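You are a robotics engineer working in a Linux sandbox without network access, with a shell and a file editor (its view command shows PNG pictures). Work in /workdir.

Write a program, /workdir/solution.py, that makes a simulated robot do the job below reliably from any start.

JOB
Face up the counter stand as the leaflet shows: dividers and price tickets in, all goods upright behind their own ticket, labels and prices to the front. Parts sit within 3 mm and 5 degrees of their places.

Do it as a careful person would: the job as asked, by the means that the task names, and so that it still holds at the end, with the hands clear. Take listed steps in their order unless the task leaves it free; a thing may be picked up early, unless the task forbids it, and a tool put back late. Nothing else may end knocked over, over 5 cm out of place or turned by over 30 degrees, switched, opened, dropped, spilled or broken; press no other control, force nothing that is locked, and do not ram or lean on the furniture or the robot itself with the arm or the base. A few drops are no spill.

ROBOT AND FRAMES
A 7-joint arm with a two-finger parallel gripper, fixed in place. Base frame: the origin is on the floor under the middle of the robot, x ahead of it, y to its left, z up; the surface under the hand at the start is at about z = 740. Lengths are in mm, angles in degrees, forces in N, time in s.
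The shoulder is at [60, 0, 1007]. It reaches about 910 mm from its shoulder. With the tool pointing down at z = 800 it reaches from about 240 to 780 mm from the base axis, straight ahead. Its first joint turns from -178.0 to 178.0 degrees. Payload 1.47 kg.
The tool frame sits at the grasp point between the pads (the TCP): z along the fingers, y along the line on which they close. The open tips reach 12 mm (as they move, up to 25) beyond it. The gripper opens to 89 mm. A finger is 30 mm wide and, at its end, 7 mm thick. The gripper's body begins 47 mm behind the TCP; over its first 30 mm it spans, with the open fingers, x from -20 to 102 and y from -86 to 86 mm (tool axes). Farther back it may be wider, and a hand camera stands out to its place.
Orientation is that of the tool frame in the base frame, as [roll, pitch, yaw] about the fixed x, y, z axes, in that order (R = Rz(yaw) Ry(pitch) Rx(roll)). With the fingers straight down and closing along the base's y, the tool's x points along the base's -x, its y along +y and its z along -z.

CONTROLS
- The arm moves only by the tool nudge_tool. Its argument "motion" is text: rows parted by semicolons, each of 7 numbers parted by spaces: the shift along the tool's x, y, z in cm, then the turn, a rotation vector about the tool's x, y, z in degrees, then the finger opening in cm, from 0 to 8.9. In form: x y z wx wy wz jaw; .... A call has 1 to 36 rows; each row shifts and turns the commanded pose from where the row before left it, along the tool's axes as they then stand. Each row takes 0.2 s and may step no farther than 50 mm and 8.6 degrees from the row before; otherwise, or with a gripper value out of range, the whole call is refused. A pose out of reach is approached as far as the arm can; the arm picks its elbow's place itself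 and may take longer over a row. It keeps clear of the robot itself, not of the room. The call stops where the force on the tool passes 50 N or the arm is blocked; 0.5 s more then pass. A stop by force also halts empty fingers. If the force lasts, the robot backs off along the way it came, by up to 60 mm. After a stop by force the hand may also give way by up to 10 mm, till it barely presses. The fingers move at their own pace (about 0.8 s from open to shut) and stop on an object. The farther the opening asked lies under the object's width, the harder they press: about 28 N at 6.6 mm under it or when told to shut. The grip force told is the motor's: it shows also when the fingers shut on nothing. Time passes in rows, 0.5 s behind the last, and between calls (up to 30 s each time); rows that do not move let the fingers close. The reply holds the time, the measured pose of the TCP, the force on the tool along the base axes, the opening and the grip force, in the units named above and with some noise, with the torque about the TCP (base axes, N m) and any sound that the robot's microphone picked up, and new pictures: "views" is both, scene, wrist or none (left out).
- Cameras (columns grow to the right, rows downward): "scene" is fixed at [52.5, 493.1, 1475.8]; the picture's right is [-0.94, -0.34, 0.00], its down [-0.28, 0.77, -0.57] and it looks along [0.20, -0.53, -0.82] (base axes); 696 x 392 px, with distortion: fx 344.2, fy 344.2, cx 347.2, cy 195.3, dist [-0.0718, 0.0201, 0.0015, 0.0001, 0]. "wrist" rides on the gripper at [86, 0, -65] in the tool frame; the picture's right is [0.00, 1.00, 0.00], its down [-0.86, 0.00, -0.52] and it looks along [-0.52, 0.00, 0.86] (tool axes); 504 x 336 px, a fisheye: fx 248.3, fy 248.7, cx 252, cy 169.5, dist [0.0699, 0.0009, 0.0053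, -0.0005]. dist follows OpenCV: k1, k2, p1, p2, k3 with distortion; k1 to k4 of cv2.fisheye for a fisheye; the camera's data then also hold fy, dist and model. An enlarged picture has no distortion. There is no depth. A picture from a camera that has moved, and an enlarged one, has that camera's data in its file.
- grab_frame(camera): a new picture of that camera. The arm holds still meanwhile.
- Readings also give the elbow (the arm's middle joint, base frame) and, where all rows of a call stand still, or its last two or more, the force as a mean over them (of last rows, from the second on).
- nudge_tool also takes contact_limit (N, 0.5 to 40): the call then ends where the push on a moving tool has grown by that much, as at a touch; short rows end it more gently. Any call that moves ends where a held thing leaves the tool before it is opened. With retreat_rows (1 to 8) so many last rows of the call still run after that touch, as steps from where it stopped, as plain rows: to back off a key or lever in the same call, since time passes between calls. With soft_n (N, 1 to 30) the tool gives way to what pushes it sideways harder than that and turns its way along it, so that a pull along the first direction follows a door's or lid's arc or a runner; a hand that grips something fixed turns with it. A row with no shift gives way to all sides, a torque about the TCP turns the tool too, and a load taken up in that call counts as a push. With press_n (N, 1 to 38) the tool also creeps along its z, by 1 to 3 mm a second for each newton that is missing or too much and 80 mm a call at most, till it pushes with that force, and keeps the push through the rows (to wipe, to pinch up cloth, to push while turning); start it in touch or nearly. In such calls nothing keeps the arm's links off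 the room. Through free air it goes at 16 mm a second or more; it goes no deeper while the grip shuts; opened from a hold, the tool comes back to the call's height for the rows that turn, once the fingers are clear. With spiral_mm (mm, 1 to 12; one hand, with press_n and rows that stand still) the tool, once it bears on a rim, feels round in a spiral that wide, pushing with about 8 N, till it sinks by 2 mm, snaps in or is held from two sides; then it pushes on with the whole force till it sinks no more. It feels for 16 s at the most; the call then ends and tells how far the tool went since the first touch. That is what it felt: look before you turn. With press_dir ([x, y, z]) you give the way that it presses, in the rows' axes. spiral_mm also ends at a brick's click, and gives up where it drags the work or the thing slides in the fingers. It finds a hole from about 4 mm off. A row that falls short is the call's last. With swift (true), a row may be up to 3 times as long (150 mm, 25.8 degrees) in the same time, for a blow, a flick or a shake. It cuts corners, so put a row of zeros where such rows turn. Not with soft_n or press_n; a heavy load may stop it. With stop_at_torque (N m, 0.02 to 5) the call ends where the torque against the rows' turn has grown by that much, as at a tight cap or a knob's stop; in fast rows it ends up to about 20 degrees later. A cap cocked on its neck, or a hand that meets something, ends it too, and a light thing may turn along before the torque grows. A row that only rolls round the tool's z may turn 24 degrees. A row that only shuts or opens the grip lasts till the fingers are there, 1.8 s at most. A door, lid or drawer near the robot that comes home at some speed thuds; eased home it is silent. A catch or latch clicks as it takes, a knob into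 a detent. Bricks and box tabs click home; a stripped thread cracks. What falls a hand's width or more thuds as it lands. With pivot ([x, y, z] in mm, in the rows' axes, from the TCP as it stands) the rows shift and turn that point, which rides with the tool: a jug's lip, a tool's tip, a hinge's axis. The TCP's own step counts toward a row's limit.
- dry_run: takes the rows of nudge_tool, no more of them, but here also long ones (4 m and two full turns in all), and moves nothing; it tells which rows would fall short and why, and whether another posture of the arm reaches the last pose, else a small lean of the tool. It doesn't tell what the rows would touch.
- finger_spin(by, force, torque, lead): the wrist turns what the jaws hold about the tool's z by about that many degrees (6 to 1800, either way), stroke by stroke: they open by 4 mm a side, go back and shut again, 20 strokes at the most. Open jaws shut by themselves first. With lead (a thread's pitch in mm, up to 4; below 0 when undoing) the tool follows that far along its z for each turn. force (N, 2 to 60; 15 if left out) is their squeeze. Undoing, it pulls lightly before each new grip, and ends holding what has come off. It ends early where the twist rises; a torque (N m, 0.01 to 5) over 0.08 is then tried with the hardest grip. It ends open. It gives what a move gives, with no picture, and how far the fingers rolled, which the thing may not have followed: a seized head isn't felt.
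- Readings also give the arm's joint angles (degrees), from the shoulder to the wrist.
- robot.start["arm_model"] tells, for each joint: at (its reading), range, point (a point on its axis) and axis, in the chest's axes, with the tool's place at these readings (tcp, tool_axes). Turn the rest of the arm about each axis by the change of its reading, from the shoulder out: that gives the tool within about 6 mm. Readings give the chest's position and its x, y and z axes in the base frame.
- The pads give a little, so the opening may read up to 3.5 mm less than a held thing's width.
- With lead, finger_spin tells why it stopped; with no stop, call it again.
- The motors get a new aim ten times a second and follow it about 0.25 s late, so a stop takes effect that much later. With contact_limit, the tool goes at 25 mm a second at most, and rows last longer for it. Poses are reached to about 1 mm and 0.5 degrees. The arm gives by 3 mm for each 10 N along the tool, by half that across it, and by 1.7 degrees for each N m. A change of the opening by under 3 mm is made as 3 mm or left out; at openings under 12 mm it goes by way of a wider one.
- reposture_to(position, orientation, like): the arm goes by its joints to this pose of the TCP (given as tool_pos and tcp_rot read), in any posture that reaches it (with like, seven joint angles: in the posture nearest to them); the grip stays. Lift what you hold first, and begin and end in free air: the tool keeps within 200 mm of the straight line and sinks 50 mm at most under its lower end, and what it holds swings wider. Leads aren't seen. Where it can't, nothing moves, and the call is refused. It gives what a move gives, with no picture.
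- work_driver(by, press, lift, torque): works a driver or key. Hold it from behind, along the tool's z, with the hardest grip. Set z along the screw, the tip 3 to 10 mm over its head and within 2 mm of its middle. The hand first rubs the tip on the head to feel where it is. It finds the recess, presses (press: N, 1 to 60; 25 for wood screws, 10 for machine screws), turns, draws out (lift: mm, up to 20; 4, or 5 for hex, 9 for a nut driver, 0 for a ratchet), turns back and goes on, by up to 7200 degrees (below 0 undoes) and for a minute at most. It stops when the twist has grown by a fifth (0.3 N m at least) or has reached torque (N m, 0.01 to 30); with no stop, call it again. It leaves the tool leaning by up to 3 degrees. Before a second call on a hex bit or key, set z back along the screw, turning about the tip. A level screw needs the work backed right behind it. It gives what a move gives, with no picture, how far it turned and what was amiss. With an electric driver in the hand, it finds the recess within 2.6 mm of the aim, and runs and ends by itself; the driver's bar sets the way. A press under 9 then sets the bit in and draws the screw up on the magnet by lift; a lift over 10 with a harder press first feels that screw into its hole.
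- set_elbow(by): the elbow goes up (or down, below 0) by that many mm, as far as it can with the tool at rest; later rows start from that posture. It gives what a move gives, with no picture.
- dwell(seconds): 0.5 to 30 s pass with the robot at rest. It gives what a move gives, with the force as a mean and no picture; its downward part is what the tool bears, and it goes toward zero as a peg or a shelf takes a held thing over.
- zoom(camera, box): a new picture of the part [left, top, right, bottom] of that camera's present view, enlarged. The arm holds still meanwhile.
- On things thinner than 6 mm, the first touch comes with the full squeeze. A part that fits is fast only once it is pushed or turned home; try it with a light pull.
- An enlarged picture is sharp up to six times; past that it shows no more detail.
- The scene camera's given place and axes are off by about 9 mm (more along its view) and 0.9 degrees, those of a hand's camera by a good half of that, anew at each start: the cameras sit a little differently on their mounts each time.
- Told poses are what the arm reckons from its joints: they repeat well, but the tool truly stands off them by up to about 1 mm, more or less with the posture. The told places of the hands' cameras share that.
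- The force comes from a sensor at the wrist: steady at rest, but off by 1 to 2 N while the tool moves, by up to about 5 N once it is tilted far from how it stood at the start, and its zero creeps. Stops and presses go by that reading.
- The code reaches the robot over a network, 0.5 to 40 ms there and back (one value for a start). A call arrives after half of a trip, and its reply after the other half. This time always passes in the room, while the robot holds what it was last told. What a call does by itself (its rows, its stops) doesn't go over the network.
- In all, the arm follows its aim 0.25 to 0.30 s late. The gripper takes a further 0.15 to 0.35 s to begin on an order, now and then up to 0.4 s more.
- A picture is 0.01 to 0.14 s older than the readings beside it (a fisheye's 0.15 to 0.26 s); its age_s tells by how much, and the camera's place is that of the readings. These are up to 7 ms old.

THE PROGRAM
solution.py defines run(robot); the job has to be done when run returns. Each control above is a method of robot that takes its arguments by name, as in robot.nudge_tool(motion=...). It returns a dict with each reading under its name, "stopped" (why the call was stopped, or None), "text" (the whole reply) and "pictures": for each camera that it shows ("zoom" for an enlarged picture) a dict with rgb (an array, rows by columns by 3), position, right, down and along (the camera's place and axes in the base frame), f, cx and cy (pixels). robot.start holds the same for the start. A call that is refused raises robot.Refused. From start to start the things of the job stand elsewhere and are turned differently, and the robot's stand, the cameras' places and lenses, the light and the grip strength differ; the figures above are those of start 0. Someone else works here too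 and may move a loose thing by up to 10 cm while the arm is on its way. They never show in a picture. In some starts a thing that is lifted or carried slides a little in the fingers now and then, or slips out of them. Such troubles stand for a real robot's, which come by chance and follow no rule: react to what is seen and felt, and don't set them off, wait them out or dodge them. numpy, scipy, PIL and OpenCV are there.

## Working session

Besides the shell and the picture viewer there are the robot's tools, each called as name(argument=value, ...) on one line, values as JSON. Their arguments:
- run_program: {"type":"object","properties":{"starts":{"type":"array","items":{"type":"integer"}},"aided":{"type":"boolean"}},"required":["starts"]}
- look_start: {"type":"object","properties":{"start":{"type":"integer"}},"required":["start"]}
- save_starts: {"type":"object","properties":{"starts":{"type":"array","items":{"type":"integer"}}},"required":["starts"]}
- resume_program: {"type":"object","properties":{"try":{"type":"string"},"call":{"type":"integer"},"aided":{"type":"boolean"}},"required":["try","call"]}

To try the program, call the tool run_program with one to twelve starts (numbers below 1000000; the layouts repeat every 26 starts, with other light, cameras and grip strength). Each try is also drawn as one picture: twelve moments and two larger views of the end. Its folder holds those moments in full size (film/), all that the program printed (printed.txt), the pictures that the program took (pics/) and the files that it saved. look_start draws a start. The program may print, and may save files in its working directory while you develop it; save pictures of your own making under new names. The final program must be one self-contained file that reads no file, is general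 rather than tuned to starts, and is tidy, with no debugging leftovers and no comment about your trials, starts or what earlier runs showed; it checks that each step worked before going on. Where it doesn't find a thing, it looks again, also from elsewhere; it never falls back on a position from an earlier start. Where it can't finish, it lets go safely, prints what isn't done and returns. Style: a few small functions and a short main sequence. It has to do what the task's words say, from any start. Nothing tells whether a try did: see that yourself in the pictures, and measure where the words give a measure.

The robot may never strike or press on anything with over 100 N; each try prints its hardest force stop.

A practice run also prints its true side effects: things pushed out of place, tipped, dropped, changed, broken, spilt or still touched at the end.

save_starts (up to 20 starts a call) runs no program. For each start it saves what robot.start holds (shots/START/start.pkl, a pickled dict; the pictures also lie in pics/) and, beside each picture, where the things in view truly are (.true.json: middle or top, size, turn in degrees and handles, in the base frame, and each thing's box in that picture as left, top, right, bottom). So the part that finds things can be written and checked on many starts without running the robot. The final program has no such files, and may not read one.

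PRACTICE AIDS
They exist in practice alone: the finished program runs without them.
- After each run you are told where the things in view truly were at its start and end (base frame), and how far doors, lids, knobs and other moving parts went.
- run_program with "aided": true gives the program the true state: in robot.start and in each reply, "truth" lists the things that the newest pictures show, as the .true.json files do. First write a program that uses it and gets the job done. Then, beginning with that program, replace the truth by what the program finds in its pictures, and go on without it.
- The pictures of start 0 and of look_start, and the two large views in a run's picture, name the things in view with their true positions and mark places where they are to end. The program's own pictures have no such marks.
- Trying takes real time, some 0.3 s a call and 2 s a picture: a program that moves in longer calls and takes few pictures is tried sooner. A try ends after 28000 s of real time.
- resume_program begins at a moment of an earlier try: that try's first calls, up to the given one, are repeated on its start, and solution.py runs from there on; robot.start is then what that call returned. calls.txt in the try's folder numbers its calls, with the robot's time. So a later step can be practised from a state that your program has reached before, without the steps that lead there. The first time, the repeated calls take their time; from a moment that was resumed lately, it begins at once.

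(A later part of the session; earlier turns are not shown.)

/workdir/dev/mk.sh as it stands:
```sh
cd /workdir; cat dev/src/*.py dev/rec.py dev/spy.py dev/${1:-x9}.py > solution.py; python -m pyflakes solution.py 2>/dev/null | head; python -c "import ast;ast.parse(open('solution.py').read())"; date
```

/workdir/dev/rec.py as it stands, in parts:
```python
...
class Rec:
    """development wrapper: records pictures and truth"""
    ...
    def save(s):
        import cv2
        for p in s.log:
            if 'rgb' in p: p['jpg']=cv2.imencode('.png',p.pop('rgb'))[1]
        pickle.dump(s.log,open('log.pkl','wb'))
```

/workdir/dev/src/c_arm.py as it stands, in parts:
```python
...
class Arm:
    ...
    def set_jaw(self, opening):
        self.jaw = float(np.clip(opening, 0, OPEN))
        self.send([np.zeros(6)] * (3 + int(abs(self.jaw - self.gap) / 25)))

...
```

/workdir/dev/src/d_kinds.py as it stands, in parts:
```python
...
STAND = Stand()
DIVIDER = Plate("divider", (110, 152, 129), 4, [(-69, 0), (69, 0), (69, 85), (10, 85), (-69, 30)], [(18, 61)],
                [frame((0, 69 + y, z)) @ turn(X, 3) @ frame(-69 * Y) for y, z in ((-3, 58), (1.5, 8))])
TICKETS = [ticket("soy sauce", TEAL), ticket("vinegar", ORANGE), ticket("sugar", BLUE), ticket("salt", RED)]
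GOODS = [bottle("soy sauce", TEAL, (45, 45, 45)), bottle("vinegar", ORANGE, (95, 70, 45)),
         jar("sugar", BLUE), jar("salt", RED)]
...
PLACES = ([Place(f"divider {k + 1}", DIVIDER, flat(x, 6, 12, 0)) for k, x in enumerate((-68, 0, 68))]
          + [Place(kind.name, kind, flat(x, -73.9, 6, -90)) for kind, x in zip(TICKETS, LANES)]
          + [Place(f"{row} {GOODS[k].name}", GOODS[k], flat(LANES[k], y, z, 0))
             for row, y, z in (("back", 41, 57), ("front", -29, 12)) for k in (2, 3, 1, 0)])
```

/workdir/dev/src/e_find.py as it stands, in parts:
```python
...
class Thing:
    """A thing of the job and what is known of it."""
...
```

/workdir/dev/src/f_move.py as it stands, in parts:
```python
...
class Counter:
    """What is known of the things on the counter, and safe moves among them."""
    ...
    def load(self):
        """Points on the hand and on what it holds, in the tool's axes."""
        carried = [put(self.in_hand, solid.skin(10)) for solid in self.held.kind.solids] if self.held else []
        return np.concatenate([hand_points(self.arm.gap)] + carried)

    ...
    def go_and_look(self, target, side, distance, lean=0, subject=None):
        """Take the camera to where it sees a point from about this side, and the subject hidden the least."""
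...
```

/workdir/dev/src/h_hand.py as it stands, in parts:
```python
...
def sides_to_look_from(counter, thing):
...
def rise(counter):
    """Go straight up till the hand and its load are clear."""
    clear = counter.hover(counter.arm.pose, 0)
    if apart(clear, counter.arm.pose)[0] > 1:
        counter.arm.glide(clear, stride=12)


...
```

```bash
cd /workdir/dev; cat > xr.py <<'E'
# restores the state of a logged moment (development only)
KN={k.name:k for k in [STAND,DIVIDER]+TICKETS+GOODS}
def restore(robot,path,i):
    L=pickle.load(open(path,'rb')); s=L[i]['calls'][-1]
    st=dict(pickle.load(open('/workdir/shots/0/start.pkl','rb')))
    if 'pictures' not in robot.start or 'wrist' not in robot.start['pictures']: robot.start['pictures']=robot.r.grab_frame(camera='wrist')['pictures']
    c=Counter(robot); c.arm.mount=L[0]['mount']; c.in_hand=s['in_hand']
    for name,pose,faced,held,pl,_ in s['things']:
        t=Thing(KN[name],pose); t.faced,t.held,t.place=faced,held,PLACES[pl] if pl is not None else None; c.things.append(t)
    c.stand=c.things[0]
    return c
def run(robot):
    robot=Rec(robot); _R[0]=robot
    c=restore(robot,'/workdir/runs/024_start30/log.pkl',106); arm=c.arm; th=c.held
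    def tell(w):
        robot.grab_frame(camera='scene'); print(w,arm.pose[:3,3],arm.reading['finger_gap'],arm.force,[(t['centre'],t['yaw'],t['tilt']) for t in robot.tr if 'soy sauce bottle' in t['name']][-1:],arm.joints)
    tell('down'); arm.jaw=0
    arm.set_jaw(39.8); tell('open')
    th.pose,th.held,th.place=c.stand.pose@PLACES[10].pose,False,PLACES[10]
    rise(c); tell('risen')
    sw=arm.swing
    def swing(j): sw(j); tell('swing')
    arm.swing=swing
    c.go_and_look(th.middle,sides_to_look_from(c,th)[0],230,15,th); tell('look')
    robot.save()
E
cd ..; sh dev/mk.sh xr
```

```text
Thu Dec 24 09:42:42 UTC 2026
```

resume_program(try="024_start30", call=429, aided=true)

```text
start 30: the program crashed; ended at 669 s after 11 calls; force stops 0; side effects: none; picture: runs/025_start30/film.png
truly, at the start (base frame, mm): counter stand middle [531.0, 214.0, 802.0], turned -91.0 degrees; lane divider middle [288.0, 320.0, 787.0], turned 1.0 degrees; lane divider middle [324.0, 321.0, 787.0], turned 1.0 degrees; lane divider middle [360.0, 322.0, 787.0], turned 1.0 degrees; soy sauce price ticket middle [358.0, 130.0, 764.0], turned -89.0 degrees; small soy sauce bottle middle [370.0, 550.0, 767.0], turned 0.0 degrees; small soy sauce bottle middle [470.0, -75.0, 819.0], turned 80.0 degrees; vinegar price ticket middle [297.0, 202.0, 764.0], turned -89.0 degrees; small vinegar bottle middle [470.0, 555.0, 819.0], turned -165.0 degrees; small vinegar bottle middle [370.0, -70.0, 767.0], turned -180.0 degrees; sugar price ticket middle [299.0, 128.0, 764.0], turned -89.0 degrees; small sugar jar middle [470.0, 471.0, 795.0], turned -30.0 degrees; small sugar jar middle [470.0, 9.0, 795.0], turned 130.0 degrees; salt price ticket middle [357.0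, 204.0, 764.0], turned -89.0 degrees; small salt jar middle [470.0, 639.0, 795.0], turned 40.0 degrees; small salt jar middle [469.0, -177.0, 795.0], turned -166.0 degrees
truly, at the end (base frame, mm): counter stand middle [531.0, 214.0, 802.0], turned -91.0 degrees; lane divider middle [535.0, 146.0, 794.0], turned -91.0 degrees; lane divider middle [536.0, 214.0, 794.0], turned -91.0 degrees; lane divider middle [537.0, 282.0, 794.0], turned -91.0 degrees; soy sauce price ticket middle [458.0, 316.0, 765.0], turned -91.0 degrees; small soy sauce bottle middle [370.0, 550.0, 767.0], turned 0.0 degrees; small soy sauce bottle middle [583.0, 311.0, 872.0], turned -88.0 degrees; vinegar price ticket middle [457.0, 249.0, 765.0], turned -92.0 degrees; small vinegar bottle middle [572.0, 247.0, 872.0], turned -90.0 degrees; small vinegar bottle middle [370.0, -70.0, 767.0], turned -180.0 degrees; sugar price ticket middle [456.0, 181.0, 765.0], turned -91.0 degrees; small sugar jar middle [470.0, 471.0, 795.0], turned -30.0 degrees; small sugar jar middle [571.0, 180.0, 848.0], turned -91.0 degrees; salt price ticket middle [455.0, 113.0, 765.0], turned -91.0 degrees; small salt jar middle [470.0, 639.0, 795.0], turned 40.0 degrees; small salt jar middle [570.0, 110.0, 848.0], turned -90.0 degrees
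down [572.8 315.4 949.6] 29.5 [-0.1  0.1 -2.6] [([573.0, 315.0, 872.0], -92.0, 0)] [ 31.7  26.4   0.   84.5  -0.4  68.8 118.8]
open [572.7 315.5 948.9] 40.0 [-0.1  0.2 -2.2] [([579.0, 315.0, 872.0], -92.0, 0)] [ 31.7  26.5   0.   84.5  -0.3  68.8 118.7]
risen [572.2 315.2 988.2] 40.0 [-0.3  0.3 -3.4] [([581.0, 315.0, 911.0], -92.0, 4)] [ 31.7  25.5   0.   79.5  -0.3  74.8 118.7]
swing [195.5 480.3 996.2] 40.0 [-0.3  0.2 -0.3] [([583.0, 311.0, 872.0], -88.0, 0)] [ 67.8   4.3   6.7 107.1  -0.7  68.2  68.7]
swing [ 519.2  315.8 1056.9] 40.0 [ 0.2  0.2 -0.3] [([583.0, 311.0, 872.0], -88.0, 0)] [ -25.2   62.4  110.8   96.6  -77.4  101.7 -102.8]
Traceback (most recent call last):
  File "solution.py", line 509, in swing
    self.reading = self.robot.reposture_to(
                   ~~~~~~~~~~~~~~~~~~~~~~~^
  File "solution.py", line 1350, in call
    r=f(**kw); s.n+=1; s.note(r)
Refused: it found no way there; nothing moved

During handling of the above exception, another exception occurred:

Traceback (most recent call last):
  File "solution.py", line 1444, in run
    c.go_and_look(th.middle,sides_to_look_from(c,th)[0],230,15,th); tell('look')
    ~~~~~~~~~~~~~^^^^^^^^^^^^^^^^^^^^^^^^^^^^^^^^^^^^^^^^^^^^^^^^^
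  File "solution.py", line 1005, in go_and_look
    self.travel(poses[best[cost[best].argmin()]])
    ~~~~~~~~~~~^^^^^^^^^^^^^^^^^^^^^^^^^^^^^^^^^^
  File "solution.py", line 988, in travel
    arm.swing(route[-1])
    ~~~~~~~~~^^^^^^^^^^^
  File "solution.py", line 1442, in swing
    def swing(j): sw(j); tell('swing')
                  ~~^^^
  File "solution.py", line 513, in swing
    raise Trouble(f"the arm refused a move: {refusal}")
<run_path>.Trouble: the arm refused a move: it found no way there; nothing moved
```

```bash
cd /workdir; ls dev dev/src; wc -l dev/src/*.py; cat dev/mk.sh; cat dev/src/a_geom.py dev/src/b_view.py
```

```text
dev:
a.png
b.png
base.py
dl.py
ed.py
m1.py
m2.py
m3.py
m4.py
m5.py
m6.py
m7.py
m8.py
m_scene0.png
m_wrist0.png
m_wrist1.png
mk.sh
mont.py
o1.txt
o2.txt
rec.py
rect.py
spy.py
src
src_old
src_v21
t2.py
t_find.py
t_held.py
t_map.py
t_model.py
t_plan.py
t_white.py
tab.py
truth.json
v1.py
vw.py
x1.py
x2.py
x3.py
x4.py
x5.py
x6.py
x7.py
x8.py
x9.py
xa.py
xr.py

dev/src:
a_geom.py
b_view.py
c_arm.py
d_kinds.py
e_find.py
f_move.py
g_survey.py
h_hand.py
i_job.py
  157 dev/src/a_geom.py
  177 dev/src/b_view.py
  191 dev/src/c_arm.py
  187 dev/src/d_kinds.py
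  174 dev/src/e_find.py
  119 dev/src/f_move.py
   87 dev/src/g_survey.py
  189 dev/src/h_hand.py
   53 dev/src/i_job.py
 1334 total
cd /workdir; cat dev/src/*.py dev/rec.py dev/spy.py dev/${1:-x9}.py > solution.py; python -m pyflakes solution.py 2>/dev/null | head; python -c "import ast;ast.parse(open('solution.py').read())"; date
import collections
import dataclasses
import functools
import itertools

import cv2
import numpy as np
from scipy import ndimage, optimize, spatial
from scipy.spatial.transform import Rotation

# ---------------------------------------------------------------- geometry

X, Y, Z = np.eye(3)
inverse = np.linalg.inv


def unit(v):
    v = np.asarray(v, float)
    return v / np.maximum(np.linalg.norm(v, axis=-1, keepdims=True), 1e-9)


def frame(origin=(0, 0, 0), axes=None):
    pose = np.eye(4)
    pose[:3, 3] = origin
    if axes is not None:
        pose[:3, :3] = axes
    return pose


def turn(axis, degrees):
    return frame(axes=cv2.Rodrigues(np.radians(degrees) * np.asarray(axis, float))[0])


def flat(x, y, z, yaw):
    return frame((x, y, z)) @ turn(Z, yaw)


def small(step):
    """The pose for a shift (mm) and a rotation vector (degrees)."""
    return frame(step[:3], cv2.Rodrigues(np.radians(step[3:6]))[0])


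def step_between(a, b):
    """The shift and rotation vector, in the axes of pose a, that lead to pose b."""
    change = inverse(a) @ b
    return np.r_[change[:3, 3], Rotation.from_matrix(change[:3, :3]).as_rotvec(degrees=True)]


def apart(a, b):
    """Distance (mm) and angle (degrees) between two poses."""
    step = step_between(a, b)
    return np.linalg.norm(step[:3]), np.linalg.norm(step[3:])


def put(pose, points):
    """Points given in a pose's axes, in the axes that the pose is given in."""
    return np.asarray(points, float) @ pose[:3, :3].T + pose[:3, 3]


def put_each(poses, points):
    return points @ poses[:, :3, :3].transpose(0, 2, 1) + poses[:, None, :3, 3]


def heading(vector):
    return np.degrees(np.arctan2(vector[1], vector[0]))


def toward(degrees):
    angle = np.radians(degrees)
    return np.stack([np.cos(angle), np.sin(angle), 0 * angle], -1)


def wrap(degrees):
    return (degrees + 180) % 360 - 180


def grid(*axes):
    return np.stack(np.meshgrid(*axes, indexing="ij"), -1).reshape(-1, len(axes)).astype(float)


def row_of_points(a, b, *extras):
    """Rows for points from a to b: the place, the direction from a to b, and the extras."""
    a, b = np.asarray(a, float), np.asarray(b, float)
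    length = np.linalg.norm(b - a)
    count = int(np.clip(length ** 0.7, 1 if length < 2.7 else 5, 24))
    points = a + np.outer((np.arange(count) + 0.75) / (count + 0.5), b - a)
    return np.c_[points, np.tile(np.concatenate([unit(b - a), *extras]), (count, 1))]


class Solid:
    """A convex body, given by its corners."""

    def __init__(self, corners):
        hull = spatial.ConvexHull(np.asarray(corners, float))
        self.triangles = hull.points[hull.simplices]
        self.planes = np.unique(hull.equations.round(5), axis=0)
        self.hull = hull

    def rims(self):
        """Rows for points along the edges: place, direction, and the normals of the two faces that meet."""
        rows, normals = [], self.hull.equations[:, :3]
        for face, (corners, neighbours) in enumerate(zip(self.triangles, self.hull.neighbors)):
            for k, other in enumerate(neighbours):
                if other > face and normals[face] @ normals[other] < 0.9999:
                    rows.append(row_of_points(corners[k - 1], corners[k - 2], normals[face], normals[other]))
        return np.concatenate(rows)

    @functools.cache
    def skin(self, spacing):
        """Points spread over the surface."""
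        points = []
        for corners in self.triangles:
            steps = int(np.ptp(corners, axis=0).max() / spacing * 1.5) + 1
            mix = grid(range(steps + 1), range(steps + 1)) / steps
            points.append(np.c_[mix, 1 - mix.sum(1)][mix.sum(1) < 1.001] @ corners)
        points = np.concatenate([self.triangles.reshape(-1, 3)] + points)
        return points[np.unique((points / spacing).round(), axis=0, return_index=True)[1]]

    def depth(self, points):
        """How far the points lie outside of the body (below zero: inside)."""
        return (points @ self.planes[:, :3].T + self.planes[:, 3]).max(-1)

    def hides(self, points, eye, grow):
        """Whether the body, grown by a margin, stands between each point and the eye."""
        start = points @ self.planes[:, :3].T + self.planes[:, 3] - grow
        end = self.planes[:, :3] @ eye + self.planes[:, 3] - grow
        cross = start / np.where(np.abs(start - end) < 1e-9, 1e-9, start - end)
        enter = np.where((start > 0) & (end <= 0), cross, 0).max(1)
        leave = np.where((start <= 0) & (end > 0), cross, 1).min(1)
        return (enter < leave) & ~((start > 0) & (end > 0)).any(1)


def box(xs, ys, zs):
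    return Solid(grid(xs, ys, zs))


def slab(xs, outline):
    """A prism along x with an outline of (y, z) corners."""
    return Solid([(x, y, z) for x in xs for y, z in outline])


def lathe(outline, step=20):
    """A convex body of revolution about z with an outline of (radius, z) corners."""
    return Solid([r * way + z * Z for r, z in outline for way in toward(np.arange(0, 360, step))])


def clearance(points, bodies):
    """For each set of points, its least distance (up to 40 mm) from the (pose, solids) bodies."""
    least = np.full(points.shape[:-1], 40.0)
    for pose, solids in bodies:
        local = put(inverse(pose), points)
        corners = np.concatenate([solid.triangles.reshape(-1, 3) for solid in solids])
        near = ((local > corners.min(0) - 40) & (local < corners.max(0) + 40)).all(-1)
        for solid in solids if near.any() else ():
            least[near] = np.minimum(least[near], solid.depth(local[near]))
    return least.min(-1)
# ---------------------------------------------------------------- pictures

CAMERA = frame((86.2, -0.2, -64.4), np.c_[Y, unit((-0.8558, 0, -0.5173)), unit((-0.5173, 0, 0.8558))])


class View:
    """A picture of the hand's camera. `told` is the camera's pose as the robot reports it."""

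    def __init__(self, picture, mount, gap):
        rgb = picture["rgb"].astype(np.float32)
        self.log = np.log(cv2.GaussianBlur(rgb, (0, 0), 0.7) + 0.06 * rgb.mean() + 1)
        self.size = np.array(rgb.shape[1::-1])
        self.f = np.array([picture["f"], picture.get("fy", picture["f"])])
        self.centre = np.array([picture["cx"], picture["cy"]])
        self.dist = picture.get("dist")
        axes = Rotation.from_matrix(np.c_[picture["right"], picture["down"], picture["along"]])
        self.told = frame(picture["position"], axes.as_matrix())
        self.tool = self.told @ inverse(CAMERA)
        self.camera = self.told @ mount
        self.gap = gap

    @property
    def eye(self):
        return self.camera[:3, 3]

    def standing_out(self):
        """For each pixel, from 0 to 1, how much it differs from its wider surroundings."""
        around = cv2.medianBlur(np.clip(self.log * 45, 0, 255).astype(np.uint8), 2 * int(min(self.f[0] / 7, 120)) + 1)
        return np.clip(np.linalg.norm(self.log - around / 45, axis=2) / 0.25, 0, 1)

    def pixels(self, points, camera=None):
        local = put(inverse(self.camera if camera is None else camera), points)
        if self.dist is None:
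            return local[..., :2] / np.maximum(local[..., 2:], 1e-3) * self.f + self.centre
        radius = np.linalg.norm(local[..., :2], axis=-1, keepdims=True) + 1e-9
        angle = np.minimum(np.arctan2(radius, local[..., 2:]), 1.6)
        bent = angle * np.polyval([*self.dist[::-1], 1], angle ** 2)
        return local[..., :2] / radius * bent * self.f + self.centre

    def inside(self, pixels, border=2):
        return ((pixels >= border) & (pixels <= self.size - 1 - border)).all(-1)

    def px_per_mm(self, points):
        return self.f[0] / np.linalg.norm(points - self.eye, axis=-1)


def sample(image, pixels):
    """The image's values at an array of pixel positions."""
    rows = pixels.reshape(-1, 2).astype(np.float32)
    padded = np.zeros((-(-len(rows) // 1024) * 1024 or 1024, 2), np.float32)
    padded[:len(rows)] = rows
    values = cv2.remap(image, padded.reshape(-1, 1024, 2), None, cv2.INTER_LINEAR,
                       borderMode=cv2.BORDER_REPLICATE)
    return values.reshape(len(padded), -1)[:len(rows)].reshape(pixels.shape[:-1] + image.shape[2:])


def hidden(points, eye, bodies, grow):
    """Which points are out of sight behind any of the (pose, solids) bodies."""
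    near = points + unit(eye - points) * 0.7
    out = np.zeros(len(points), bool)
    for pose, solids in bodies:
        back = inverse(pose)
        local, local_eye = put(back, near), put(back, eye)
        for solid in solids:
            out |= solid.hides(local, local_eye, grow)
    return out


# ---------------------------------------------------------------- fitting models to edges
# An edge point is a row of 12 numbers: its place, the edge's direction, a direction across the edge,
# and how the colour changes that way (zeros where any change will do).

ANY, LIGHTER, DARKER = np.zeros(3), np.ones(3), -np.ones(3)


def edge(a, b, across, change):
    return row_of_points(a, b, across, unit(change))


def outline(solid, eye, change, creases=True):
    """The edges that a convex solid shows; `change` is the colour's change outward at its silhouette."""
    rims = solid.rims
    first, second = ((unit(eye - rims[:, :3]) * rims[:, k:k + 3]).sum(1) > 0.07 for k in (6, 9))
    sharp = creases & ((rims[:, 6:9] * rims[:, 9:]).sum(1) < 0.9)
    rows = np.c_[rims[:, :6], unit(rims[:, 6:9] + rims[:, 9:]), np.outer(first != second, unit(change))]
    return rows[(first != second) | (first & sharp)]


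def mirrored(edges):
    return np.r_[edges, edges * np.r_[np.tile([-1, 1, 1], 3), np.ones(3)]]


def edge_strength(view, pixels, normal, offsets, change):
    """How strongly the picture shows each edge at offsets (pixels) along its normal."""
    line = pixels[:, None] + offsets[..., None] * normal[:, None]
    along = normal[:, None, ::-1] * (1, -1)
    half = np.maximum(offsets[:, 1] - offsets[:, 0], 1.0)[:, None, None] * normal[:, None]
    slope = np.mean([sample(view.log, line + half + k * along) - sample(view.log, line - half + k * along)
                     for k in (-3, -1, 1, 3)], 0)
    signed = (slope * change[:, None]).sum(2)
    return np.where(change.any(1)[:, None], signed, np.linalg.norm(slope, axis=2)) * view.inside(line, 3)


def probe(view, edges, pose, nudged, reach):
    """Look across the edges, `reach` mm each way.

    Returns for each edge point the offsets looked at (mm), the edge's strength there,
    and how far the edge shifts when the pose changes to each of the nudged ones."""
    points = put(pose, edges[:, :3])
    pixels, scale = view.pixels(points), view.px_per_mm(points)[:, None]
    normal = unit(view.pixels(put(pose, edges[:, :3] + 0.2 * edges[:, 3:6])) - pixels)[:, ::-1] * (1, -1)
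    across = view.pixels(put(pose, edges[:, :3] + 0.2 * edges[:, 6:9])) - pixels
    normal *= np.where((normal * across).sum(1) < 0, -1, 1)[:, None]
    offsets = np.maximum(reach, 2 / scale) * np.linspace(-1, 1, 41)
    shifts = ((view.pixels(put_each(nudged, edges[:, :3])) - pixels) * normal).sum(2).T / scale
    return offsets, edge_strength(view, pixels, normal, offsets * scale, edges[:, 9:]), shifts


def vote(offsets, strength, slopes, spread, reach):
    """Of many steps tried, the one that lays the most edges on edges of the picture."""
    sizes = np.minimum(spread, 0.8 * reach / (np.percentile(np.abs(slopes), 80, axis=0) + 1e-6))
    tries = np.random.default_rng(0).uniform(-1, 1, (5000, len(sizes)))
    merit = ndimage.maximum_filter1d(np.sqrt(np.clip(strength - 0.03, 0, 0.3)), 3, axis=1)
    merit = np.pad(ndimage.gaussian_filter1d(merit, 1.0, axis=1), ((0, 0), (1, 1)), "mean")
    rows = np.arange(0, len(slopes), len(slopes) // 400 + 1)
    index = np.clip((tries * sizes) @ slopes[rows].T / offsets[rows, -1] * 20 + 21.5, 0, 42).astype(int)
    return sizes * tries[(merit[rows, index].mean(1) * (1 - 0.1 * (tries ** 2).mean(1))).argmax()]


def peaks(offsets, strength):
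    """The offset of the likeliest edge in each row, and a weight from 0 to 1."""
    inner = strength[:, 1:-1]
    tops = (inner >= strength[:, :-2]) & (inner > strength[:, 2:]) & (inner > 0.04)
    merit = tops * np.sqrt(np.abs(inner)) * (1 - 0.5 * np.linspace(-1, 1, inner.shape[1]) ** 2)
    rows, best = np.arange(len(inner)), merit.argmax(1) + 1
    before, here, after = (strength[rows, best + k] for k in (-1, 0, 1))
    between = np.clip(0.5 * (before - after) / np.minimum(before + after - 2 * here, -1e-6), -0.5, 0.5)
    return offsets[rows, best] + between * offsets[:, -1] / 20, np.clip(here / 0.2, 0, 1) * tops.any(1)


def settle(miss, weight, slopes, state, spread, scale):
    """The step that best takes up the misses (mm), heeding outliers little and the spread of each unknown.

    Blur makes all things look a little thicker or thinner, which is solved for on the side."""
    slopes, state, spread = np.c_[slopes, scale], np.r_[state, 0], np.r_[spread, 2]
    trust = min(1.0, 100 / max(weight.sum(), 1)) / np.maximum(scale, 0.3) ** 2
    step = np.zeros(len(state))
    for _ in range(6):
        pull = trust * weight / (1 + ((miss - slopes @ step) / scale) ** 2)
        normal = slopes.T @ (slopes * pull[:, None]) + np.diag((spread / 2) ** -2.0)
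        step = np.linalg.solve(normal, slopes.T @ (pull * miss) - state / (spread / 2) ** 2)
    return step[:-1]


def align(edges_in, views, poses_for, spread, reach):
    """Fit unknowns, each within about its spread, so that a model's edges lie on those of the pictures.

    poses_for(unknowns) gives the model's pose for each view and edges_in(view, pose) its edges in sight.
    Returns the unknowns, and the share of the edges that bear out the worse of the first two."""
    spread, state = np.asarray(spread, float), np.zeros(len(spread))
    for reach in [r for r in (reach, reach / 2.5) if r > 2.5] + [2.5, 1.5, 1.0, 0.8]:
        nudged = np.array([poses_for(state + 0.01 * d) for d in np.eye(len(state))])
        probes = [probe(view, edges, pose, nudged[:, i], reach)
                  for i, (view, pose) in enumerate(zip(views, poses_for(state)))
                  if len(edges := edges_in(view, pose))]
        if sum(len(found[0]) for found in probes) < 12:
            return state, 0.0
        offsets, strength, shifts = map(np.concatenate, zip(*probes))
        miss, weight = peaks(offsets, strength)
        if reach > 2.5:
            state = state + vote(offsets, strength, shifts / 0.01, spread, reach)
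        else:
            state = state + settle(miss, weight, shifts / 0.01, state, spread, offsets[:, -1] / 4)
    found = (weight > 0.25) & (np.abs(miss) < offsets[:, -1] * 0.6)
    bearing = (shifts[:, :2] / 0.01) ** 2 + 6 / len(found)
    return state, (found @ bearing / bearing.sum(0)).min()
```

```bash
cd /workdir; cat dev/src/c_arm.py dev/src/d_kinds.py
```

```text
# ---------------------------------------------------------------- the arm

OPEN = 89.0
HAND_BODY = [Solid(np.r_[grid((-22, 22), (-53, 53), [-47]), grid((-36, 36), (-53, 53), (-90, -150))]),
             box((-62, -30), (-25, 25), (-133, -82)),
             lathe([(50, -150), (50, -300)]),
             Solid(np.r_[grid((77, 102), (-15, 15), [-52]), grid((75, 118), (-15, 15), (-75, -110))]),
             box((30, 90), (-6, 6), (-150, -95))]


class Trouble(Exception):
    """A step did not work out; the job goes on from a new look at things."""


class Lost(Trouble):
    """A thing is not where it was thought to be."""

    def __init__(self, thing):
        super().__init__(f"the {thing.kind.name} is not where it was")
        self.thing = thing


def tip_reach(gap):
    """How far the finger tips reach beyond the TCP at this opening."""
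    return np.sqrt(55 ** 2 - (gap / 2 - 10) ** 2) - 29.8


@functools.cache
def fingers(gap):
    """The fingers and their links at an opening, in the tool's axes."""
    pad, tip = gap / 2, tip_reach(gap)
    elbow = (53 + 0.4 * gap, -36 - 0.0042 * gap ** 2)
    outlines = [(15.5, [(pad, tip), (pad + 7, tip), (pad + 7, tip - 40), (pad, tip - 40)]),
                (12, [(pad + 7, tip - 8), (pad + 14, tip - 8), (pad + 17, tip - 55), (pad + 3, tip - 55)]),
                (15, [(pad + 17, tip - 44), elbow, (elbow[0], elbow[1] - 14), (20, -60), (pad + 3, tip - 44)])]
    return [slab((-half, half), [(side * y, z) for y, z in outline]) for half, outline in outlines for side in (1, -1)]


@functools.cache
def hand_points(gap):
    return np.concatenate([s.skin(7) for s in fingers(gap)] + [s.skin(16) for s in HAND_BODY])


def hand_pose(position, camera_side, lean=0.0):
    """The fingers point down, the camera is toward the heading `camera_side`, and the hand leans that way."""
    return flat(*position, camera_side) @ turn(X, 180) @ turn(Y, -lean)


def look_pose(target, camera_side, lean, distance):
    """The tool's pose that has the camera look at a point, over the fingers, from a distance."""
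    pose = hand_pose((0, 0, 0), camera_side, lean)
    return frame(target - put(pose @ CAMERA, unit((0, -0.12, 1)) * distance)) @ pose


class Kinematics:
    """Forward and inverse kinematics for many postures at once; angles in degrees."""

    def __init__(self, start):
        model, chest = start["arm_model"], np.array(start["chest axes"])
        self.rest, self.limits = np.array(model["at"]), np.array(model["range"])
        self.points = np.array(model["point"]) @ chest + start["chest position"]
        self.axes = unit(np.array(model["axis"]) @ chest)
        self.tool = measured_pose(start)
        self.shoulder = self.points[1]

    def forward(self, joints):
        """The tool's poses, and a point on each joint's axis with its direction."""
        pose = np.tile(np.eye(4), (len(joints), 1, 1))
        points, axes = [], []
        for point, axis, angle in zip(self.points, self.axes, np.radians(joints - self.rest).T):
            points.append(pose[:, :3, :3] @ point + pose[:, :3, 3])
            axes.append(pose[:, :3, :3] @ axis)
            link = np.tile(np.eye(4), (len(joints), 1, 1))
            link[:, :3, :3] = Rotation.from_rotvec(np.outer(angle, axis)).as_matrix()
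            link[:, :3, 3] = point - link[:, :3, :3] @ point
            pose = pose @ link
        return pose @ self.tool, np.stack(points, 1), np.stack(axes, 1)

    def solve(self, goals, near=None):
        """Elbow-up postures for the goals (reached from `near`, if given), and which of them are usable."""
        goals = np.asarray(goals).reshape(-1, 4, 4)
        joints = np.tile([0.0, 10, 0, 100, 0, 70, 0], (len(goals), 1))
        joints[:, 0] = heading((goals[:, :3, 3] - self.shoulder).T)
        joints[:, 6] = wrap(joints[:, 0] - heading(goals[:, :3, 1].T) - 90)
        if near is not None:
            joints[:] = near
        for count in range(36):
            poses, points, axes = self.forward(joints)
            twist = Rotation.from_matrix(goals[:, :3, :3] @ poses[:, :3, :3].transpose(0, 2, 1)).as_rotvec()
            miss = np.c_[(goals[:, :3, 3] - poses[:, :3, 3]) / 300, twist]
            slopes = np.concatenate([np.cross(axes, poses[:, None, :3, 3] - points) / 300, axes], 2)
            liking = np.zeros_like(joints)
            if near is None and count < 30:
                liking[:, 2] = -0.25 * joints[:, 2]
                liking[:, 6] = -2.0 * (count > 8) * (joints[:, 6] - np.clip(joints[:, 6], -150, 150))
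            wanted = miss - np.einsum("nji,nj->ni", slopes, np.radians(liking))
            gain = np.linalg.solve(slopes.transpose(0, 2, 1) @ slopes + 1e-3 * np.eye(6), wanted[..., None])
            step = liking + np.degrees(slopes @ gain)[..., 0]
            joints += step * np.minimum(1, 25 / (np.abs(step).max(1, keepdims=True) + 1e-9))
            joints[:, 3] = np.maximum(joints[:, 3], 30)
            if near is None:
                joints[:, 6] = wrap(joints[:, 6])
        free = ((joints > self.limits[:, 0] + 3) & (joints < self.limits[:, 1] - 3)).all(1)
        return joints, free & (np.abs(miss).max(1) < 2e-3) & (joints[:, 3] > 36) & (np.abs(joints[:, 5]) > 12)


def strain(joints):
    """How awkward postures are: a swung-out elbow, a stretched arm, or a wrist near its stops."""
    return (np.abs(joints[:, 2]) / 30 + np.maximum(np.abs(joints[:, 6]) - 150, 0) / 15
            + np.maximum(55 - joints[:, 3], 0) / 12 + np.maximum(joints[:, 3] - 155, 0) / 10
            + np.maximum(30 - joints[:, 5], 0) / 10 + np.maximum(np.abs(joints[:, 4]) - 90, 0) / 30)


def measured_pose(reading):
    return frame(reading["tool_pos"], Rotation.from_euler("xyz", reading["tcp_rot"], degrees=True).as_matrix())


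class Arm:
    """Moves the tool and takes pictures."""

    def __init__(self, robot):
        self.robot, self.reading = robot, robot.start
        self.kinematics = Kinematics(robot.start)
        self.jaw = OPEN
        self.mount = np.eye(4)
        self.wide = View(robot.start["pictures"]["wrist"], self.mount, self.gap)

    @property
    def pose(self):
        return measured_pose(self.reading)

    @property
    def gap(self):
        return round(self.reading["finger_gap"])

    @property
    def joints(self):
        return np.array(self.reading["joint angles"])

    @property
    def force(self):
        return np.array(self.reading["wrist_force"])

    def send(self, steps, **options):
        """Run steps (mm and degrees, in the tool's axes), then let the arm come to rest."""
        steps = list(steps) + [np.zeros(6)] * 2
        for first in range(0, len(steps), 36):
            rows = [np.r_[step[:3] / 10, step[3:], self.jaw / 10] for step in steps[first:first + 36]]
            motion = "; ".join(" ".join(f"{value:.4f}" for value in row) for row in rows)
            self.reading = self.robot.nudge_tool(motion=motion, **options)
            if self.reading["stopped"]:
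                return False
        return True

    def glide(self, *goals, stride=25.0, **options):
        """Go straight from pose to pose, `stride` mm a row. Returns whether nothing stopped the move."""
        stations = [self.pose]
        for goal in goals:
            start, whole = stations[-1], step_between(stations[-1], goal)
            count = int(max(np.linalg.norm(whole[:3]) / stride, np.linalg.norm(whole[3:]) / 6)) + 1
            stations += [start @ small(whole * k / count) for k in range(1, count + 1)]
        return self.send([step_between(a, b) for a, b in itertools.pairwise(stations)], **options)

    def set_jaw(self, opening):
        self.jaw = float(np.clip(opening, 0, OPEN))
        self.send([np.zeros(6)] * (3 + int(abs(self.jaw - self.gap) / 25)))

    def swing(self, joints):
        """Go by the joints to a posture, in legs short enough to be taken directly."""
        start = self.joints
        legs = int(np.abs(joints - start)[[0, 1, 2, 3, 4, 5]].max() / 50) + 1
        for posture in np.linspace(start, joints, legs + 1)[1:]:
            goal = self.kinematics.forward(posture[None])[0][0]
            try:
                self.reading = self.robot.reposture_to(
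                    position=goal[:3, 3].tolist(), like=posture.tolist(),
                    orientation=Rotation.from_matrix(goal[:3, :3]).as_euler("xyz", degrees=True).tolist())
            except self.robot.Refused as refusal:
                raise Trouble(f"the arm refused a move: {refusal}")
            if self.reading["stopped"]:
                raise Trouble(f"a move was stopped: {self.reading['stopped']}")

    def snap(self, points=None):
        """A picture of the whole view, or an enlarged one of the part that holds these points."""
        if points is None:
            return View(self.robot.grab_frame(camera="wrist")["pictures"]["wrist"], self.mount, self.gap)
        pixels = self.wide.pixels(points, self.pose @ CAMERA @ self.mount)
        size = self.wide.size
        low, high = np.clip(pixels.min(0) - 6, 0, size - 40), np.clip(pixels.max(0) + 6, 40, size)
        corners = np.r_[low, np.maximum(high, low + 40)].astype(int).tolist()
        return View(self.robot.zoom(camera="wrist", box=corners)["pictures"]["zoom"], self.mount, self.gap)
# ---------------------------------------------------------------- the things of the job
# Each stands on its origin with z up. Goods and the stand have their front toward -y; plates are thin along x.

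TABLE = 740.0
RACK = 21  # The racks hide the plates up to this height.
WHITE = np.log([235.0, 235, 235])


def chroma(colour):
    """A log colour without its brightness."""
    return colour - colour.mean(-1, keepdims=True)


Grip = collections.namedtuple("Grip", "pose width cost")


def grip_at(tip, camera_side, lean, width, cost):
    """The grip that has the finger tips at this point when they are shut on this width."""
    return Grip(hand_pose(tip, camera_side, lean) @ frame(-tip_reach(width) * Z), width, cost)


class Stand:
    name, colour, middle = "stand", np.log([40.0, 115, 75]), 55 * Z
    rests, turns, marks = [frame()], [0], grid((-60, 60), [40], [30])
    solids = [box((-140, 140), (-80, 80), (0, 12)), box((-140, 140), (-80, -77.5), (0, 15.2)),
              box((-140, 140), (-68, -64), (0, 23)), box((-140, 140), (76, 80), (0, 124.5)),
              *[slab((side * 136.3, side * 139.7), [(-64, 0), (-64, 30), (16, 86), (76, 86), (76, 0)])
                for side in (1, -1)],
              *[box((x - 31.2, x + 31.2), (6.3, 76), (0, 54)) for x in (-102, -34, 34, 102)]]
    faces = np.c_[grid(range(-130, 131, 10), [75.9], (62, 75, 88)), np.tile(-Y, (81, 1))]

    def __init__(self):
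        green = WHITE - self.colour
        rows = [edge((0, 75.8, 93.3), (134, 75.8, 93.3), -Z, green),
                edge((0, 75.8, 122.8), (134, 75.8, 122.8), Z, green),
                edge((135.9, 75.8, 95), (135.9, 75.8, 121), X, green),
                edge((0, -67.8, 23.15), (134, -67.8, 23.15), Y + Z, LIGHTER),
                edge((0, -63.8, 23.15), (134, -63.8, 23.15), Z - Y, LIGHTER),
                edge((0, -80.5, 15.7), (138, -80.5, 15.7), Y + Z, ANY),
                edge((0, 80, 125), (138, 80, 125), Z - Y, LIGHTER)]
        for x, side in ((2.4, 1), (65.6, -1), (70.4, 1)):
            rows += [edge((x, 9, 54.65), (x, 72, 54.65), side * X + Z, LIGHTER),
                     edge((x, 6, 16), (x, 6, 50), side * X, LIGHTER)]
        for x in (34, 102):
            rows += [edge((x - 26, 6, 56.6), (x + 26, 6, 56.6), Y + Z, ANY),
                     edge((x - 24, -71.7, 14), (x + 24, -71.7, 14), Y + Z, LIGHTER),
                     edge((x - 24, -76.05, 14), (x + 24, -76.05, 14), Z - Y, LIGHTER)]
            rows += [edge((x + 26.5 * side, -75.3, 14), (x + 26.5 * side, -72.5, 14), Z + side * X, LIGHTER)
                     for side in (1, -1)]
        for x, side in ((140.05, -1), (136.4, 1)):
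            rows += [edge((x, 20, 86.4), (x, 72, 86.4), side * X + Z, LIGHTER),
                     edge((x, -60, 33.7), (x, 12, 83.55), side * X + Z, LIGHTER)]
        self.rows = mirrored(np.concatenate(rows))

    def edges(self, eye, printed):
        return self.rows

    def pattern(self, rest):
        """Points in the thing, points just beside them outside of it, and which of the first are coloured."""
        header = grid(np.linspace(-128, 128, 9), [75.8], (100, 116))
        ends = grid((-128, 128), [75.8], (100, 108, 116))
        return (np.r_[header, ends], np.r_[header + (header - (0, 75.8, 108)) * (0, 0, 2.5), ends * (1.15, 1, 1)],
                np.ones(24, bool))


class Part:
    """What dividers, tickets and goods share."""

    def pattern(self, rest):
        """Points in the thing, points just beside them outside of it, and which of the first are coloured."""
        up = rest[2, :3]
        solids = self.outlined[:1] if up[2] > 0.9 else self.outlined
        rims = [outline(solid, 3000 * up + self.middle + (9, 7, 5), ANY, False) for solid in solids]
        rims = [rows[(rows[:, 6:9] @ up > -0.1) & (np.abs(rows[:, 3:6] @ up) < 0.8)] for rows in rims]
        rims = [rows[::len(rows) // 16 + 1] for rows in rims]
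        rows = np.concatenate(rims)
        outward = unit(rows[:, 6:9] - np.outer(rows[:, 6:9] @ up, up))
        inner = rows[:, :3] - min(5, self.width / 2) * outward - up
        return inner, rows[:, :3] + self.margin * outward, np.arange(len(rows)) < len(rims[0])


class Plate(Part):
    """A divider, or a ticket with a white price field on its +x face."""
    rests, margin, marks = [frame(5 * Z)], 13, grid([0], (-20, 20), [28])

    def __init__(self, name, colour, width, corners, tips, way_in, price=None):
        self.name, self.colour, self.width, self.price = name, np.log(colour), width, price
        self.solids = self.outlined = [slab((-width / 2, width / 2), corners)]
        self.middle = self.solids[0].hull.points.mean(0)
        self.way_in = way_in
        self.turns = (0, 180) if price else (0,)
        face = grid([width / 2], range(-24, 25, 2), range(15, 37, 2))
        self.faces = np.concatenate([np.c_[face, np.tile(X, (len(face), 1))] * (s, s, 1, s, s, 1) for s in (1, -1)])
        self.grips = [grip_at((0, y, z), side, lean, width, abs(lean) / 12 + k / 2 + (side > 0 and not price))
                      for k, (y, z) in enumerate(tips) for side in (90, -90) for lean in range(-30, 31, 10)]

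    def paint(self, points):
        half, low, high = self.price
        field = (points[:, 0] > 0) & (np.abs(points[:, 1]) < half) & (points[:, 2] > low) & (points[:, 2] < high)
        return np.where(field[:, None], 0.7 * WHITE + 0.3 * self.colour, self.colour)

    def edges(self, eye, printed):
        rows = [outline(self.solids[0], eye, -chroma(self.colour))]
        if printed and unit(eye - self.middle)[0] > 0.2:
            half, low, high = self.price
            corners = np.array([(self.width / 2, y, z) for y, z in ((-half, low), (-half, high), (half, high), (half, low))])
            rows += [edge(a, b, np.cross(b - a, X), self.colour - WHITE) for a, b in zip(corners, np.roll(corners, 1, 0))]
        return np.concatenate(rows)


class Good(Part):
    """A jar or a bottle: a coloured cap, a coloured label with a white field in front and a white label behind."""
    turns, margin = range(0, 360, 3), 6
    way_in = [frame(18 * Z), frame(-0.5 * Z)]

    def __init__(self, name, colour, filling, body, cap, labels):
        self.name, self.colour, self.filling, self.labels = name, np.log(colour), np.log(filling), labels
        self.radius, (cap_radius, height) = body[0][0], cap[-1]
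        self.width, self.middle, self.marks = 2 * self.radius, height / 2 * Z, np.outer((0.4, 0.9), height * Z)
        self.solids, self.outlined = ([lathe(cap, step), lathe(body, step)] for step in (20, 5))
        self.rests = [frame(3 * Z), frame((self.radius + 3) * Z) @ turn(Y, 90)]
        angle, z = grid(range(0, 360, 3), np.arange(labels[0][0] - 8, labels[0][1] + 5, 3)).T
        self.faces = np.c_[(self.radius + 0.3) * toward(angle) + np.outer(z, Z), toward(angle)]
        self.grips = [grip_at((height - depth) * Z, side, lean, 2 * cap_radius, abs(lean) / 10 + (depth < 20))
                      for depth in (21, 15) for side in range(0, 360, 15) for lean in (-32, -22, -11, 0, 11, 22, 32)]
        self.grips += [grip_at(0.42 * height * Z - 5 * toward(side), side, lean, self.width, 5)
                       for side in range(0, 360, 10) for lean in (40, 50)]

    def paint(self, points):
        angle, z = wrap(heading(points.T) + 90), points[:, 2]
        colours = np.tile(self.filling, (len(points), 1))
        back_low, back_high = self.labels[2][:2]
        barcode = (back_low + 3, 0.6 * back_low + 0.4 * back_high, 28)
        for (low, high, half), middle, colour in zip(
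                self.labels + [barcode], (0, 0, 180, 180),
                (self.colour, 0.75 * WHITE + 0.25 * self.colour, WHITE - 0.15, WHITE - 0.6)):
            colours[(np.abs(wrap(angle - middle)) < half) & (z > low) & (z < high)] = colour
        return colours

    def edges(self, eye, printed):
        body = outline(self.outlined[1], eye, ANY, False)
        rows = [outline(self.outlined[0], eye, -chroma(self.colour), False), body[np.abs(body[:, 5]) > 0.5]]
        changes = (-chroma(self.colour), self.colour - WHITE, DARKER)
        for (low, high, half), middle, change in zip(self.labels, (-90, -90, 90), changes) if printed else ():
            angles = middle + np.arange(8 - half, half - 7, 5)
            border = [np.c_[self.radius * toward(angles) + z * Z, toward(angles + 90),
                            np.tile(np.r_[side * Z, unit(change)], (len(angles), 1))]
                      for z, side in ((low, -1), (high, 1))]
            for side in (1, -1):
                foot = self.radius * toward(middle + side * half)
                border.append(edge(foot + (low + 3) * Z, foot + (high - 3) * Z,
                                   toward(middle + side * (half + 90)), change))
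            border = np.concatenate(border)
            rows.append(border[(unit(border[:, :2]) * unit(eye[:2] - border[:, :2])).sum(1) > 0.25])
        return np.concatenate(rows)


def bottle(name, colour, filling):
    return Good(name + " bottle", colour, filling, [(23.1, 0), (23.1, 99), (12, 123)], [(14.9, 130.5), (14.9, 149.2)],
                [(34.3, 90.8, 72.6), (52.4, 76.2, 58.8), (39.2, 80.2, 39.5)])


def jar(name, colour):
    return Good(name + " jar", colour, (190, 190, 190), [(25.1, 0), (25.1, 81)], [(25.6, 86.5), (25.6, 101.3)],
                [(20.3, 75.9, 72), (38.4, 62.1, 58.3), (26, 66, 40)])


def ticket(name, colour):
    return Plate(name + " ticket", colour, 3, grid((-26, 26), (0, 38)), [(0, 23), (0, 27)],
                 [frame(18 * Z), frame(-0.5 * Z)], price=(15.7, 11.3, 26))


TEAL, ORANGE, BLUE, RED = (45, 115, 130), (215, 145, 50), (70, 110, 210), (195, 70, 60)
STAND = Stand()
DIVIDER = Plate("divider", (110, 152, 129), 4, [(-69, 0), (69, 0), (69, 85), (10, 85), (-69, 30)], [(18, 61)],
                [frame((0, 69 + y, z)) @ turn(X, 3) @ frame(-69 * Y) for y, z in ((-3, 58), (1.5, 8))])
TICKETS = [ticket("soy sauce", TEAL), ticket("vinegar", ORANGE), ticket("sugar", BLUE), ticket("salt", RED)]
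GOODS = [bottle("soy sauce", TEAL, (45, 45, 45)), bottle("vinegar", ORANGE, (95, 70, 45)),
         jar("sugar", BLUE), jar("salt", RED)]

# The leaflet's steps in their order: what goes where on the stand. In a row the low jars go in before the bottles.
Place = dataclasses.make_dataclass("Place", ["name", "kind", "pose"], eq=False)
LANES = (-102, -34, 34, 102)
PLACES = ([Place(f"divider {k + 1}", DIVIDER, flat(x, 6, 12, 0)) for k, x in enumerate((-68, 0, 68))]
          + [Place(kind.name, kind, flat(x, -73.9, 6, -90)) for kind, x in zip(TICKETS, LANES)]
          + [Place(f"{row} {GOODS[k].name}", GOODS[k], flat(LANES[k], y, z, 0))
             for row, y, z in (("back", 41, 57), ("front", -29, 12)) for k in (2, 3, 1, 0)])
```

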